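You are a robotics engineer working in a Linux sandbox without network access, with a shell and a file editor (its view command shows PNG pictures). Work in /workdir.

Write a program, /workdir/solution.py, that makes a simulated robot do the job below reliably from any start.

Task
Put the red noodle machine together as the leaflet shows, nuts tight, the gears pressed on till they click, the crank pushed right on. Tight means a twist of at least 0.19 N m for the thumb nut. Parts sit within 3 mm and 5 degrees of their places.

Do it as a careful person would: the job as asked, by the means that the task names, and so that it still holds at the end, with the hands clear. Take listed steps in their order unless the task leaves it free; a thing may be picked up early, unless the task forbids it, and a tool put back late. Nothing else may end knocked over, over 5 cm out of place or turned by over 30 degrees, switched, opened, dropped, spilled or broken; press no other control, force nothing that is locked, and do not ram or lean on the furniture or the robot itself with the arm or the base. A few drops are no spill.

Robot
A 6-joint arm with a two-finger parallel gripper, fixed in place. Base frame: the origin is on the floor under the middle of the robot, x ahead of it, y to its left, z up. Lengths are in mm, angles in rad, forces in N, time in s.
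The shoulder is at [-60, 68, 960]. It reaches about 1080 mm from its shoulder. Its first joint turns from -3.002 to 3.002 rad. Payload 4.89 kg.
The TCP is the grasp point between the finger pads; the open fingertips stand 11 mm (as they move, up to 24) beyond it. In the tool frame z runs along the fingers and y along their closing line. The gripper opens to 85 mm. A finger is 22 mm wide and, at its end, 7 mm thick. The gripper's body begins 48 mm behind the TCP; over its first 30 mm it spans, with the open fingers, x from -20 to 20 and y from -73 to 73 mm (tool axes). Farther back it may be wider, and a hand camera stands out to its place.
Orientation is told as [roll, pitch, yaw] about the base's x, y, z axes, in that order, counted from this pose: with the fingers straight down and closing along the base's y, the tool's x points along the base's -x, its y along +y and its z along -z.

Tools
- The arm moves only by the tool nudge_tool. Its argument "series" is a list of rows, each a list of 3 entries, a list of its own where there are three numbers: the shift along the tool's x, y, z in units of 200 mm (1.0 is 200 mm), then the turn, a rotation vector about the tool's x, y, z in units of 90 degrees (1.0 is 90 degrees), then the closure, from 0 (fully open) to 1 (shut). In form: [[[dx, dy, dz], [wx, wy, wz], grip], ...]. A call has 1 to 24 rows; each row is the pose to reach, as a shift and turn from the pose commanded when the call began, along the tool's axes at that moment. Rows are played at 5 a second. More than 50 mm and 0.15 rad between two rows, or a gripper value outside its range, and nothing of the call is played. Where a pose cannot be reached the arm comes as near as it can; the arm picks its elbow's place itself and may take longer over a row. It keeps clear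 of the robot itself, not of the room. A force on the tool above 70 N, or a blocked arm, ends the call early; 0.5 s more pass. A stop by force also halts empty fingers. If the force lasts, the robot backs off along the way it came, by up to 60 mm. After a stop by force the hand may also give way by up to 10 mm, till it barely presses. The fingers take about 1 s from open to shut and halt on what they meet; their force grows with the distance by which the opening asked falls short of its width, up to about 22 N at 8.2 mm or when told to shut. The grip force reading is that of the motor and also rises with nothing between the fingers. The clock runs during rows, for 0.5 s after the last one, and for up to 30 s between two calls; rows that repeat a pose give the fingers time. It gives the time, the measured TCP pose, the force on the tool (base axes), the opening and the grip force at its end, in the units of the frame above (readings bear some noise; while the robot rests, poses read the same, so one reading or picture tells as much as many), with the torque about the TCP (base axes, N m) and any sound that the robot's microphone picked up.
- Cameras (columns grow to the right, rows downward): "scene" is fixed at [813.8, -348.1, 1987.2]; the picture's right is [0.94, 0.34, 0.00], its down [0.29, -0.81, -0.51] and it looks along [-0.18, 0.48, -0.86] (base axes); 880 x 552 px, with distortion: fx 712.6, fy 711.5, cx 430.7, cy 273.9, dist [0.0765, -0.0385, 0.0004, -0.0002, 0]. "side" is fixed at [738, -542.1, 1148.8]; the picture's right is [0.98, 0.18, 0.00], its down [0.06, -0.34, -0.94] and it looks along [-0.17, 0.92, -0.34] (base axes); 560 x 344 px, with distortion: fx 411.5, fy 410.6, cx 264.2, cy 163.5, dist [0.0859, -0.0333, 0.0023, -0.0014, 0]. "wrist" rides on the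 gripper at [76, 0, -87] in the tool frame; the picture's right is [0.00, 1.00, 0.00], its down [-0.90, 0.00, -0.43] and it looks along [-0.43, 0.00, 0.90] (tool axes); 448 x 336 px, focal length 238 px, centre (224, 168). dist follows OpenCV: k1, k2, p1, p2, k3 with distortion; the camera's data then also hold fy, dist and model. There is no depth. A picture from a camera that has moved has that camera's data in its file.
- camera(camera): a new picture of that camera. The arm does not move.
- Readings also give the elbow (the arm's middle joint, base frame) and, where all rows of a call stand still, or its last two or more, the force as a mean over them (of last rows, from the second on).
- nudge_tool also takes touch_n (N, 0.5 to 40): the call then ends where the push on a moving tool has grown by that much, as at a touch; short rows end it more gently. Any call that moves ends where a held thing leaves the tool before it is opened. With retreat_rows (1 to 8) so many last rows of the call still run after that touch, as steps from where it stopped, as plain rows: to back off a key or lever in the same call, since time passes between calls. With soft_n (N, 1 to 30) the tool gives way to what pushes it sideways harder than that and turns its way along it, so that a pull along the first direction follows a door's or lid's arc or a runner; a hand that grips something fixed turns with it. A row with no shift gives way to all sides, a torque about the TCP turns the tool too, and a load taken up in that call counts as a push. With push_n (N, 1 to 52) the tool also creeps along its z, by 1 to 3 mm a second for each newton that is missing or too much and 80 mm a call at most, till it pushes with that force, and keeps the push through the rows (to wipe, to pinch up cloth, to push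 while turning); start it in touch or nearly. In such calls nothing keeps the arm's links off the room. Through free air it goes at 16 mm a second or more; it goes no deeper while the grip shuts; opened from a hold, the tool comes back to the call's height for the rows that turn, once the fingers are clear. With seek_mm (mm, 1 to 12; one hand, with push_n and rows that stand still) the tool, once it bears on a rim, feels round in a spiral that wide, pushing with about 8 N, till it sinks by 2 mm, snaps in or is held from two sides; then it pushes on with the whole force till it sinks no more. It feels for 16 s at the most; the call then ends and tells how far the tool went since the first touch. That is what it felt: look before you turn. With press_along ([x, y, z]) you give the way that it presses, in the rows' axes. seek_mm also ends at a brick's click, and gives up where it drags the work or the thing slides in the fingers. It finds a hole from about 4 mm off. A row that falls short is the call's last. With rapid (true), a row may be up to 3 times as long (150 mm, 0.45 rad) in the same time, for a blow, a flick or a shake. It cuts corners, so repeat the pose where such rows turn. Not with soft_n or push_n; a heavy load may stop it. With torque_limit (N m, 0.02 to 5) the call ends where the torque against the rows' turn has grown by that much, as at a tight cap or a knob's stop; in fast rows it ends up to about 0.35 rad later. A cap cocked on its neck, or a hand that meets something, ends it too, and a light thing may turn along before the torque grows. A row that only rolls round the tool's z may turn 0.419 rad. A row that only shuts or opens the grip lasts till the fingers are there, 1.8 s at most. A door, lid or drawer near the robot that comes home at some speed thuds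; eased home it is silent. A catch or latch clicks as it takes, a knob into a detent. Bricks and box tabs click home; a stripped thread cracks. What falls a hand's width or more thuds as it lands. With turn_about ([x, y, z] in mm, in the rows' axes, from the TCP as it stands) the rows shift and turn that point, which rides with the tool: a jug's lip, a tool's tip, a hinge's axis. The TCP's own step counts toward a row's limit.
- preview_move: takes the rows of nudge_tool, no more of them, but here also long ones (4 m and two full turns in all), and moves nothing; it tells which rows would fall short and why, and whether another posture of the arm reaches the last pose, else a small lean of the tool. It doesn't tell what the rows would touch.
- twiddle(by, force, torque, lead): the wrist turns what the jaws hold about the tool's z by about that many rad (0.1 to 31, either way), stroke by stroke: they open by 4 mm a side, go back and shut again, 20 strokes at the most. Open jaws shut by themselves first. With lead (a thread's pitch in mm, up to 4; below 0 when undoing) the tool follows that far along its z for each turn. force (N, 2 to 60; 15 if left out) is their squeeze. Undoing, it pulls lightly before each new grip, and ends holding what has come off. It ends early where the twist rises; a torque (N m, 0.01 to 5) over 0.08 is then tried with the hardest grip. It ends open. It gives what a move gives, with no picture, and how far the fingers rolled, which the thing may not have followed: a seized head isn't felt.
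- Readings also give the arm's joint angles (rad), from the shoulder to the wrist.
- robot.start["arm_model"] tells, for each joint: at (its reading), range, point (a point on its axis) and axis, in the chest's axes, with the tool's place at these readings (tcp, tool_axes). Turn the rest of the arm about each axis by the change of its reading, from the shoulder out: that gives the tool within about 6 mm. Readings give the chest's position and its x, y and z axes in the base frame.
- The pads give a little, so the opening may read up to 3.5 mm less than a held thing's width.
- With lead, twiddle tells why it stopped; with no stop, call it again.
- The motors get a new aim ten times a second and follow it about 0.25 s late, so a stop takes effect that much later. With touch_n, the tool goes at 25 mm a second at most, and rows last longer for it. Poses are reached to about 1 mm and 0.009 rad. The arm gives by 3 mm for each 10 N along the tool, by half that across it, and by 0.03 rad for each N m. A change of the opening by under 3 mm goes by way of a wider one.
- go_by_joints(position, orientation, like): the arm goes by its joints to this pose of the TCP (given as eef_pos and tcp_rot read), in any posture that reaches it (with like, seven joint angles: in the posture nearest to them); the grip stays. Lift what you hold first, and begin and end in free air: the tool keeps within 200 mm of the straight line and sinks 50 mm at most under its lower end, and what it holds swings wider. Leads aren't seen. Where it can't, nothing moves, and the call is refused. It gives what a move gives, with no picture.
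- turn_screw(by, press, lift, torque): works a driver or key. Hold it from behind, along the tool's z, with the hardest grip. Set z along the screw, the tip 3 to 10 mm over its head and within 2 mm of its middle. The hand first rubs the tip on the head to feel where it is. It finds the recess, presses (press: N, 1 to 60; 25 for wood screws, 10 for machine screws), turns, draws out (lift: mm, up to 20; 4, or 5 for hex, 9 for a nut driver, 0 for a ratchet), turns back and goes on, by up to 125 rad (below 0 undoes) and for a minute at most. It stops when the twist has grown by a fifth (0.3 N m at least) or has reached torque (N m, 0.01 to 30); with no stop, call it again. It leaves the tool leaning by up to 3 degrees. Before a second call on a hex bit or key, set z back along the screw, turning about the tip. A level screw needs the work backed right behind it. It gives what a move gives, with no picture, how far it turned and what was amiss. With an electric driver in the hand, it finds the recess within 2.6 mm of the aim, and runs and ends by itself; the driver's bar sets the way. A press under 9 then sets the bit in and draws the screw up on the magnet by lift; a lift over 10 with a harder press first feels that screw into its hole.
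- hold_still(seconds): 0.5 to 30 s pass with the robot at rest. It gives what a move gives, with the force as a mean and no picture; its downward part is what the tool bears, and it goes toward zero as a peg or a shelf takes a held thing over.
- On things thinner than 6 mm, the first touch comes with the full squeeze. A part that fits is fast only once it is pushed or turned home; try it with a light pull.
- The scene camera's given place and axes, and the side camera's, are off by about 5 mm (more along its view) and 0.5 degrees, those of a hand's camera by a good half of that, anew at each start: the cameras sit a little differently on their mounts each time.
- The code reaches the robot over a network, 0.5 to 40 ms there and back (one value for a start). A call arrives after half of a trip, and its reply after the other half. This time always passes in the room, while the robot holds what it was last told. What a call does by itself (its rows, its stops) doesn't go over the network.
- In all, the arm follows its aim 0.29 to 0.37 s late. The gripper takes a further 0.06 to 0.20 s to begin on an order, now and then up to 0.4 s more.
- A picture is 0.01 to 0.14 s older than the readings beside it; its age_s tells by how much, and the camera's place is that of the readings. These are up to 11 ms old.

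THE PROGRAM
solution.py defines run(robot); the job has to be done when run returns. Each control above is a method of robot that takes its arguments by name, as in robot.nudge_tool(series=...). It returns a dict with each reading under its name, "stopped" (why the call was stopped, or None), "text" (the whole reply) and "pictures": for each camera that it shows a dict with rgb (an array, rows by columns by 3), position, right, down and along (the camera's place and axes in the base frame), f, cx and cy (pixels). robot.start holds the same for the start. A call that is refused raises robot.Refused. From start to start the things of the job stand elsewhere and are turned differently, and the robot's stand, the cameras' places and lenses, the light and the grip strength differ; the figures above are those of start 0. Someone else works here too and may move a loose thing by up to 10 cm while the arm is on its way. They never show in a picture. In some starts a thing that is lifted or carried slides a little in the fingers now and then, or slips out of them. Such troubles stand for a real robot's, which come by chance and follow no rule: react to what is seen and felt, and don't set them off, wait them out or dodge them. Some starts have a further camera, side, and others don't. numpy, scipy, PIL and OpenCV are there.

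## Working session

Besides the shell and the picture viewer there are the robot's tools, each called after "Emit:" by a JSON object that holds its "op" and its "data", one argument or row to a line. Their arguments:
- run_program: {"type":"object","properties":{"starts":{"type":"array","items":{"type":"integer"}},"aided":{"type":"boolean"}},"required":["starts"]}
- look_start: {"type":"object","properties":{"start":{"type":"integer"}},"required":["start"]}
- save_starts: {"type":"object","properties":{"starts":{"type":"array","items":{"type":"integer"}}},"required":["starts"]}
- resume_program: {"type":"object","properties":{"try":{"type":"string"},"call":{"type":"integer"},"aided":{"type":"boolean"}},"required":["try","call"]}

Start 0 reads:
time_s: 0.0
eef_pos: [146.1, 424.6, 1110.3]
tcp_rot: [0.0, 0.0, 0.0]
force: [1.0, -0.2, -0.1]
ft_torque: [0.02, -0.01, -0.02]
width: 85.4
grip_force: 0.0
joint angles: [1.056, -0.188, 0.0, 1.822, 1.635, 1.571, 1.056]
elbow: [15.1, -64.2, 1377.3]
chest position: [0.0, 0.1, 960.0]
chest axes: [[1.0, 0.0, 0.0], [0.0, 1.0, 0.0], [0.0, 0.0, 1.0]]
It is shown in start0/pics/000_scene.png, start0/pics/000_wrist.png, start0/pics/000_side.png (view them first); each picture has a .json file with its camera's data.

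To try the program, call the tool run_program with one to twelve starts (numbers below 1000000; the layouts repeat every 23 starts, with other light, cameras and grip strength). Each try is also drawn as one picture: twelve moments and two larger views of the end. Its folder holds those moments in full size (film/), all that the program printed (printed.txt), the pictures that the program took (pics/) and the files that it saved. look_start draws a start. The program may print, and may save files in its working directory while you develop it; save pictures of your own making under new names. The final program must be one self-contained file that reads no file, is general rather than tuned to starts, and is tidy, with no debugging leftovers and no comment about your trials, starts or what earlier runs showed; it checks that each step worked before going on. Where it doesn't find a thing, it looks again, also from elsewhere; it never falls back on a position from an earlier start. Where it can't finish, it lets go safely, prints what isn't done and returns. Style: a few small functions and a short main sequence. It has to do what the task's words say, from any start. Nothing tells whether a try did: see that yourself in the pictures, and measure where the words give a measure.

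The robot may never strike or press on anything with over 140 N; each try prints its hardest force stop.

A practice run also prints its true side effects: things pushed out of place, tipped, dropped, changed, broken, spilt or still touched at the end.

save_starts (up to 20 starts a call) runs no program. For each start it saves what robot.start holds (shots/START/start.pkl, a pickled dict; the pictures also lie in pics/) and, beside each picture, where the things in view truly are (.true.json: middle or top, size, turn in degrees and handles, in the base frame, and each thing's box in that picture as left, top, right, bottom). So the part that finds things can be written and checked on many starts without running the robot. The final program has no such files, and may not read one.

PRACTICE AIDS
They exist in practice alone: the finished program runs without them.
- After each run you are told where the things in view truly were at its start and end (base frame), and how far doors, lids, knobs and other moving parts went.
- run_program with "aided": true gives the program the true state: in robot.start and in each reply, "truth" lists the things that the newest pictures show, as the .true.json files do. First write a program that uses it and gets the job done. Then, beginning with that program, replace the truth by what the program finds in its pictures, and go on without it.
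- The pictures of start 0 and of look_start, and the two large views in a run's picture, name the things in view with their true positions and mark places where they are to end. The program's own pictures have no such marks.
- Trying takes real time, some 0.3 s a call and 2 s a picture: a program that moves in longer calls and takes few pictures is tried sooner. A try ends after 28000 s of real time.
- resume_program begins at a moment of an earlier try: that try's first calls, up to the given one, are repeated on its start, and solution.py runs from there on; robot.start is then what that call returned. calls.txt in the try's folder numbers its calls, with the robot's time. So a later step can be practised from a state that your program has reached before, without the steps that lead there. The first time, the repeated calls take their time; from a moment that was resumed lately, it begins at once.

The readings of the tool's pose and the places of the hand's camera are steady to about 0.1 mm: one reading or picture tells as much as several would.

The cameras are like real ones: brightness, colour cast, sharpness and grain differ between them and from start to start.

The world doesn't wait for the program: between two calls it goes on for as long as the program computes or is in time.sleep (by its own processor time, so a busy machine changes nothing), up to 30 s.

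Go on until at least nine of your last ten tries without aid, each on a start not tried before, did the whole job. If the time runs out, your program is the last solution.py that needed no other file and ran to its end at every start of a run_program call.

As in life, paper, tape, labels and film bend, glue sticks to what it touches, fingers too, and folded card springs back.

```bash
cd /workdir; ls -laR . | head -50; cat start0/pics/*.json; nproc; free -g; python3 -c "import cv2, scipy, numpy; print(cv2.__version__, scipy.__version__, numpy.__version__)"
```

```text
.:
total 16
drwxr-xr-x  4 agent agent 4096 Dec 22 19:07 .
drwxr-xr-x 22 root  root  4096 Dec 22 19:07 ..
drwxr-xr-x  2 agent agent 4096 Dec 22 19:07 pics
drwxr-xr-x  3 agent agent 4096 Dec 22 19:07 start0

./pics:
total 8
drwxr-xr-x 2 agent agent 4096 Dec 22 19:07 .
drwxr-xr-x 4 agent agent 4096 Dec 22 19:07 ..

./start0:
total 12
drwxr-xr-x 3 agent agent 4096 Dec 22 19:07 .
drwxr-xr-x 4 agent agent 4096 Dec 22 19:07 ..
drwxr-xr-x 2 agent agent 4096 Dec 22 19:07 pics

./start0/pics:
total 1144
drwxr-xr-x 2 agent agent   4096 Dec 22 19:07 .
drwxr-xr-x 3 agent agent   4096 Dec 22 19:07 ..
-rw-r--r-- 1 agent agent    275 Jan  1  1970 000_scene.json
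-rw-r--r-- 1 agent agent 647161 Jan  1  1970 000_scene.png
-rw-r--r-- 1 agent agent    274 Jan  1  1970 000_side.json
-rw-r--r-- 1 agent agent 275900 Jan  1  1970 000_side.png
-rw-r--r-- 1 agent agent    192 Jan  1  1970 000_wrist.json
-rw-r--r-- 1 agent agent 223220 Jan  1  1970 000_wrist.png
{"position": [813.8, -348.1, 1987.2], "right": [0.9394, 0.3427, 0.0], "down": [0.2946, -0.8075, -0.5111], "along": [-0.1751, 0.4801, -0.8595], "f": 712.6, "cx": 430.7, "cy": 273.9, "fy": 711.5, "dist": [0.0765, -0.0385, 0.0004, -0.0002, 0], "model": "radial", "age_s": 0.028}{"position": [738.0, -542.1, 1148.8], "right": [0.9841, 0.1775, 0.0], "down": [0.0609, -0.3374, -0.9394], "along": [-0.1668, 0.9245, -0.3428], "f": 411.5, "cx": 264.2, "cy": 163.5, "fy": 410.6, "dist": [0.0859, -0.0333, 0.0023, -0.0014, 0], "model": "radial", "age_s": 0.03}{"position": [70.6, 425.8, 1196.5], "right": [0.0003, 1.0, 0.0006], "down": [0.9023, -0.0005, 0.4311], "along": [0.4311, 0.0004, -0.9023], "f": 237.5, "cx": 224.0, "cy": 168.0, "age_s": 0.027}2
               total        used        free      shared  buff/cache   available
Mem:               3           0           3           0           0           3
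Swap:              0           0           0
4.12.0 1.16.1 2.3.5
```

View /workdir/start0/pics/000_scene.png

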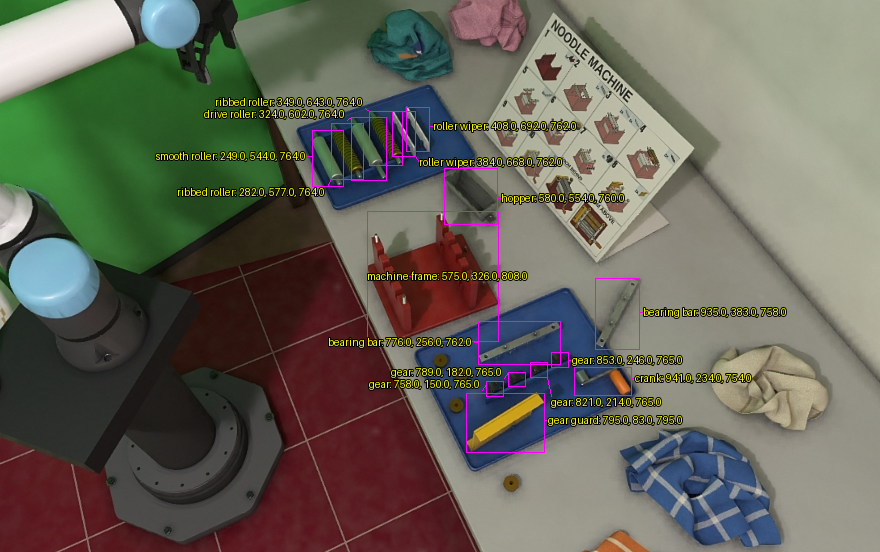

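View /workdir/start0/pics/000_wrist.png

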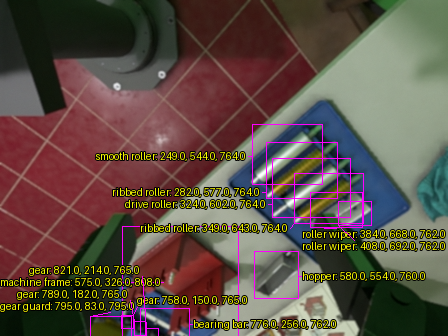

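View /workdir/start0/pics/000_side.png

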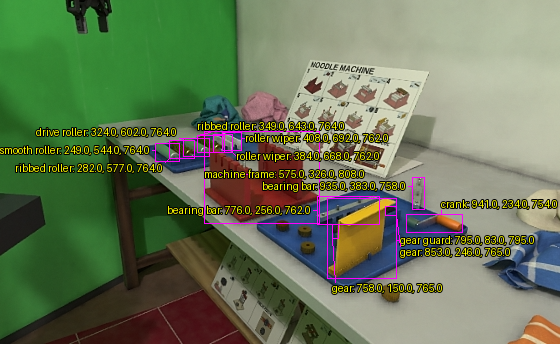

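Emit:
{"op": "save_starts", "data": {
  "starts": [0,1,2,3,4,5,6,7,8,9,10,11]
}}

```text
shots/0: start.pkl, pics/000_scene.true.json, pics/000_wrist.true.json, pics/000_side.true.json
shots/1: start.pkl, pics/000_scene.true.json, pics/000_wrist.true.json, pics/000_side.true.json
shots/2: start.pkl, pics/000_scene.true.json, pics/000_wrist.true.json, pics/000_side.true.json
shots/3: start.pkl, pics/000_scene.true.json, pics/000_wrist.true.json, pics/000_side.true.json
shots/4: start.pkl, pics/000_scene.true.json, pics/000_wrist.true.json, pics/000_side.true.json
shots/5: start.pkl, pics/000_scene.true.json, pics/000_wrist.true.json, pics/000_side.true.json
shots/6: start.pkl, pics/000_scene.true.json, pics/000_wrist.true.json, pics/000_side.true.json
shots/7: start.pkl, pics/000_scene.true.json, pics/000_wrist.true.json, pics/000_side.true.json
shots/8: start.pkl, pics/000_scene.true.json, pics/000_wrist.true.json, pics/000_side.true.json
shots/9: start.pkl, pics/000_scene.true.json, pics/000_wrist.true.json, pics/000_side.true.json
shots/10: start.pkl, pics/000_scene.true.json, pics/000_wrist.true.json, pics/000_side.true.json
shots/11: start.pkl, pics/000_scene.true.json, pics/000_wrist.true.json, pics/000_side.true.json
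```

Emit:
{"op": "save_starts", "data": {
  "starts": [12,13,14,15,16,17,18,19,20,21,22]
}}

```text
shots/12: start.pkl, pics/000_scene.true.json, pics/000_wrist.true.json, pics/000_side.true.json
shots/13: start.pkl, pics/000_scene.true.json, pics/000_wrist.true.json, pics/000_side.true.json
shots/14: start.pkl, pics/000_scene.true.json, pics/000_wrist.true.json, pics/000_side.true.json
shots/15: start.pkl, pics/000_scene.true.json, pics/000_wrist.true.json, pics/000_side.true.json
shots/16: start.pkl, pics/000_scene.true.json, pics/000_wrist.true.json, pics/000_side.true.json
shots/17: start.pkl, pics/000_scene.true.json, pics/000_wrist.true.json, pics/000_side.true.json
shots/18: start.pkl, pics/000_scene.true.json, pics/000_wrist.true.json, pics/000_side.true.json
shots/19: start.pkl, pics/000_scene.true.json, pics/000_wrist.true.json, pics/000_side.true.json
shots/20: start.pkl, pics/000_scene.true.json, pics/000_wrist.true.json, pics/000_side.true.json
shots/21: start.pkl, pics/000_scene.true.json, pics/000_wrist.true.json, pics/000_side.true.json
shots/22: start.pkl, pics/000_scene.true.json, pics/000_wrist.true.json, pics/000_side.true.json
```

```bash
cd /workdir; ls -R shots/0; cat shots/0/pics/000_scene.true.json; echo; python3 -c "
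import pickle
s=pickle.load(open('shots/0/start.pkl','rb'))
for k,v in s.items():
    if k=='pictures':
        for c,p in v.items(): print(c,{a:(b if a!='rgb' else b.shape) for a,b in p.items()})
    else: print(k,v)
"
```

```text
shots/0:
pics
start.pkl

shots/0/pics:
000_scene.json
000_scene.png
000_scene.true.json
000_side.json
000_side.png
000_side.true.json
000_wrist.json
000_wrist.png
000_wrist.true.json
{"time_s": 0.0, "things": [{"name": "machine frame", "centre": [575.0, 326.0, 808.0], "size": [212.0, 180.0, 137.0], "yaw": -138.0, "tilt": 0, "foot_top_z": [740.0, 877.0], "box": [367, 211, 498, 341]}, {"name": "roller wiper", "centre": [384.0, 668.0, 762.0], "size": [118.0, 4.0, 32.0], "yaw": -45.0, "tilt": 0, "foot_top_z": [746.0, 778.0], "box": [392, 111, 415, 156]}, {"name": "roller wiper", "centre": [408.0, 692.0, 762.0], "size": [118.0, 4.0, 32.0], "yaw": -45.0, "tilt": 0, "foot_top_z": [746.0, 778.0], "box": [406, 107, 429, 151]}, {"name": "drive roller", "centre": [324.0, 602.0, 764.0], "size": [28.0, 28.0, 192.0], "yaw": 45.0, "tilt": 90, "foot_top_z": [748.0, 780.0], "box": [351, 117, 386, 180]}, {"name": "smooth roller", "centre": [249.0, 544.0, 764.0], "size": [28.0, 28.0, 169.0], "yaw": 45.0, "tilt": 90, "foot_top_z": [748.0, 780.0], "box": [312, 130, 343, 186]}, {"name": "ribbed roller", "centre": [349.0, 643.0, 764.0], "size": [28.0, 28.0, 169.0], "yaw": 45.0, "tilt": 90, "foot_top_z": [748.0, 780.0], "box": [369, 111, 402, 165]}, {"name": "ribbed roller", "centre": [282.0, 577.0, 764.0], "size": [28.0, 28.0, 169.0], "yaw": 45.0, "tilt": 90, "foot_top_z": [748.0, 780.0], "box": [331, 123, 363, 179]}, {"name": "bearing bar", "centre": [935.0, 383.0, 758.0], "size": [14.0, 168.0, 35.0], "yaw": -12.0, "tilt": 0, "foot_top_z": [740.0, 775.0], "box": [595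, 278, 639, 349]}, {"name": "bearing bar", "centre": [776.0, 256.0, 762.0], "size": [14.0, 168.0, 35.0], "yaw": -45.0, "tilt": 0, "foot_top_z": [744.0, 779.0], "box": [478, 321, 560, 364]}, {"name": "hopper", "centre": [580.0, 554.0, 760.0], "size": [153.0, 48.0, 40.0], "yaw": 148.0, "tilt": 0, "foot_top_z": [740.0, 780.0], "box": [444, 168, 497, 224]}, {"name": "gear guard", "centre": [795.0, 83.0, 795.0], "size": [35.0, 128.0, 103.0], "yaw": -38.0, "tilt": 0, "foot_top_z": [744.0, 847.0], "box": [466, 393, 544, 452]}, {"name": "crank", "centre": [941.0, 234.0, 754.0], "size": [78.0, 20.0, 70.0], "yaw": 45.0, "tilt": 90, "foot_top_z": [744.0, 764.0], "box": [574, 367, 631, 395]}, {"name": "gear", "centre": [758.0, 150.0, 765.0], "size": [29.0, 29.0, 20.0], "yaw": -100.0, "tilt": 90, "foot_top_z": [751.0, 780.0], "box": [486, 381, 503, 396]}, {"name": "gear", "centre": [789.0, 182.0, 765.0], "size": [29.0, 29.0, 20.0], "yaw": -99.0, "tilt": 90, "foot_top_z": [751.0, 780.0], "box": [508, 372, 525, 386]}, {"name": "gear", "centre": [821.0, 214.0, 765.0], "size": [29.0, 29.0, 20.0], "yaw": -98.0, "tilt": 90, "foot_top_z": [751.0, 780.0], "box": [530, 362, 547, 377]}, {"name": "gear", "centre": [853.0, 246.0, 765.0], "size": [29.0, 29.0, 20.0], "yaw": -97.0, "tilt": 90, "foot_top_z": [751.0, 780.0], "box": [551, 352, 568, 367]}]}
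stopped None
text time_s: 0.0
eef_pos: [146.1, 424.6, 1110.3]
tcp_rot: [0.0, 0.0, 0.0]
force: [1.0, -0.2, -0.1]
ft_torque: [0.02, -0.01, -0.02]
width: 85.4
grip_force: 0.0
joint angles: [1.056, -0.188, 0.0, 1.822, 1.635, 1.571, 1.056]
elbow: [15.1, -64.2, 1377.3]
chest position: [0.0, 0.1, 960.0]
chest axes: [[1.0, 0.0, 0.0], [0.0, 1.0, 0.0], [0.0, 0.0, 1.0]]
time_s 0.0
eef_pos [146.1, 424.6, 1110.3]
tcp_rot [0.0, 0.0, 0.0]
force [1.0, -0.2, -0.1]
ft_torque [0.02, -0.01, -0.02]
width 85.4
grip_force 0.0
joint angles [1.056, -0.188, 0.0, 1.822, 1.635, 1.571, 1.056]
elbow [15.1, -64.2, 1377.3]
chest position [0.0, 0.1, 960.0]
chest axes [[1.0, 0.0, 0.0], [0.0, 1.0, 0.0], [0.0, 0.0, 1.0]]
scene {'position': array([ 813.8, -348.1, 1987.2]), 'right': array([0.9394, 0.3427, 0.    ]), 'down': array([ 0.2946, -0.8075, -0.5111]), 'along': array([-0.1751,  0.4801, -0.8595]), 'f': 712.6, 'cx': 430.7, 'cy': 273.9, 'fy': 711.5, 'dist': array([ 0.0765, -0.0385,  0.0004, -0.0002,  0.    ]), 'model': 'radial', 'age_s': 0.028, 'rgb': (552, 880, 3)}
wrist {'position': array([  70.6,  425.8, 1196.5]), 'right': array([3.e-04, 1.e+00, 6.e-04]), 'down': array([ 9.023e-01, -5.000e-04,  4.311e-01]), 'along': array([ 4.311e-01,  4.000e-04, -9.023e-01]), 'f': 237.5, 'cx': 224.0, 'cy': 168.0, 'age_s': 0.027, 'rgb': (336, 448, 3)}
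side {'position': array([ 738. , -542.1, 1148.8]), 'right': array([0.9841, 0.1775, 0.    ]), 'down': array([ 0.0609, -0.3374, -0.9394]), 'along': array([-0.1668,  0.9245, -0.3428]), 'f': 411.5, 'cx': 264.2, 'cy': 163.5, 'fy': 410.6, 'dist': array([ 0.0859, -0.0333,  0.0023, -0.0014,  0.    ]), 'model': 'radial', 'age_s': 0.03, 'rgb': (344, 560, 3)}
arm_model {'at': [1.05592, -0.1878, 0.0, 1.82265, 1.63502, 1.5708, 1.05592], 'range': [[-2.96706, 2.96706], [-1.65806, 1.95477], [0.0, 0.0], [0.03491, 2.86234], [-1.15192, 4.76475], [-2.96706, 2.96706], [-3.05433, 3.05433]], 'point': [[60.0, 0.0, 0.0], [-60.1, 68.0, 0.0], [-60.1, 68.0, 0.0], [14.8, -65.6, 417.5], [207.5, 274.9, 392.4], [97.0, 337.4, 392.4], [146.2, 424.5, 292.4]], 'axis': [[0.0, 0.0, 1.0], [-0.8703, 0.4925, 0.0], [0.0, 0.0, 0.0], [-0.8703, 0.4925, 0.0], [0.8703, -0.4925, 0.0], [-0.4925, -0.8703, 0.0], [0.0, 0.0, -1.0]], 'slides': [False, False, False, False, False, False, False], 'tcp': [146.2, 424.5, 150.3], 'tool_axes': [[-1.0, 0.0, 0.0], [0.0, 1.0, 0.0], [0.0, 0.0, -1.0]]}
```

```bash
cd /workdir; mkdir -p v; python3 -c "
from PIL import Image
import numpy as np
for k in range(0,24,6):
    W=Image.new('RGB',(880*2,552*3))
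    for i in range(6):
        if k+i>22: break
        W.paste(Image.open(f'shots/{k+i}/pics/000_scene.png'),((i%2)*880,(i//2)*552))
    W.save(f'v/m{k}.png')
im=Image.open('shots/0/pics/000_scene.png'); print(im.size)
im.crop((280,0,720,520)).resize((1320,1560),Image.LANCZOS).save('v/a.png')
"
```

```text
(880, 552)
```

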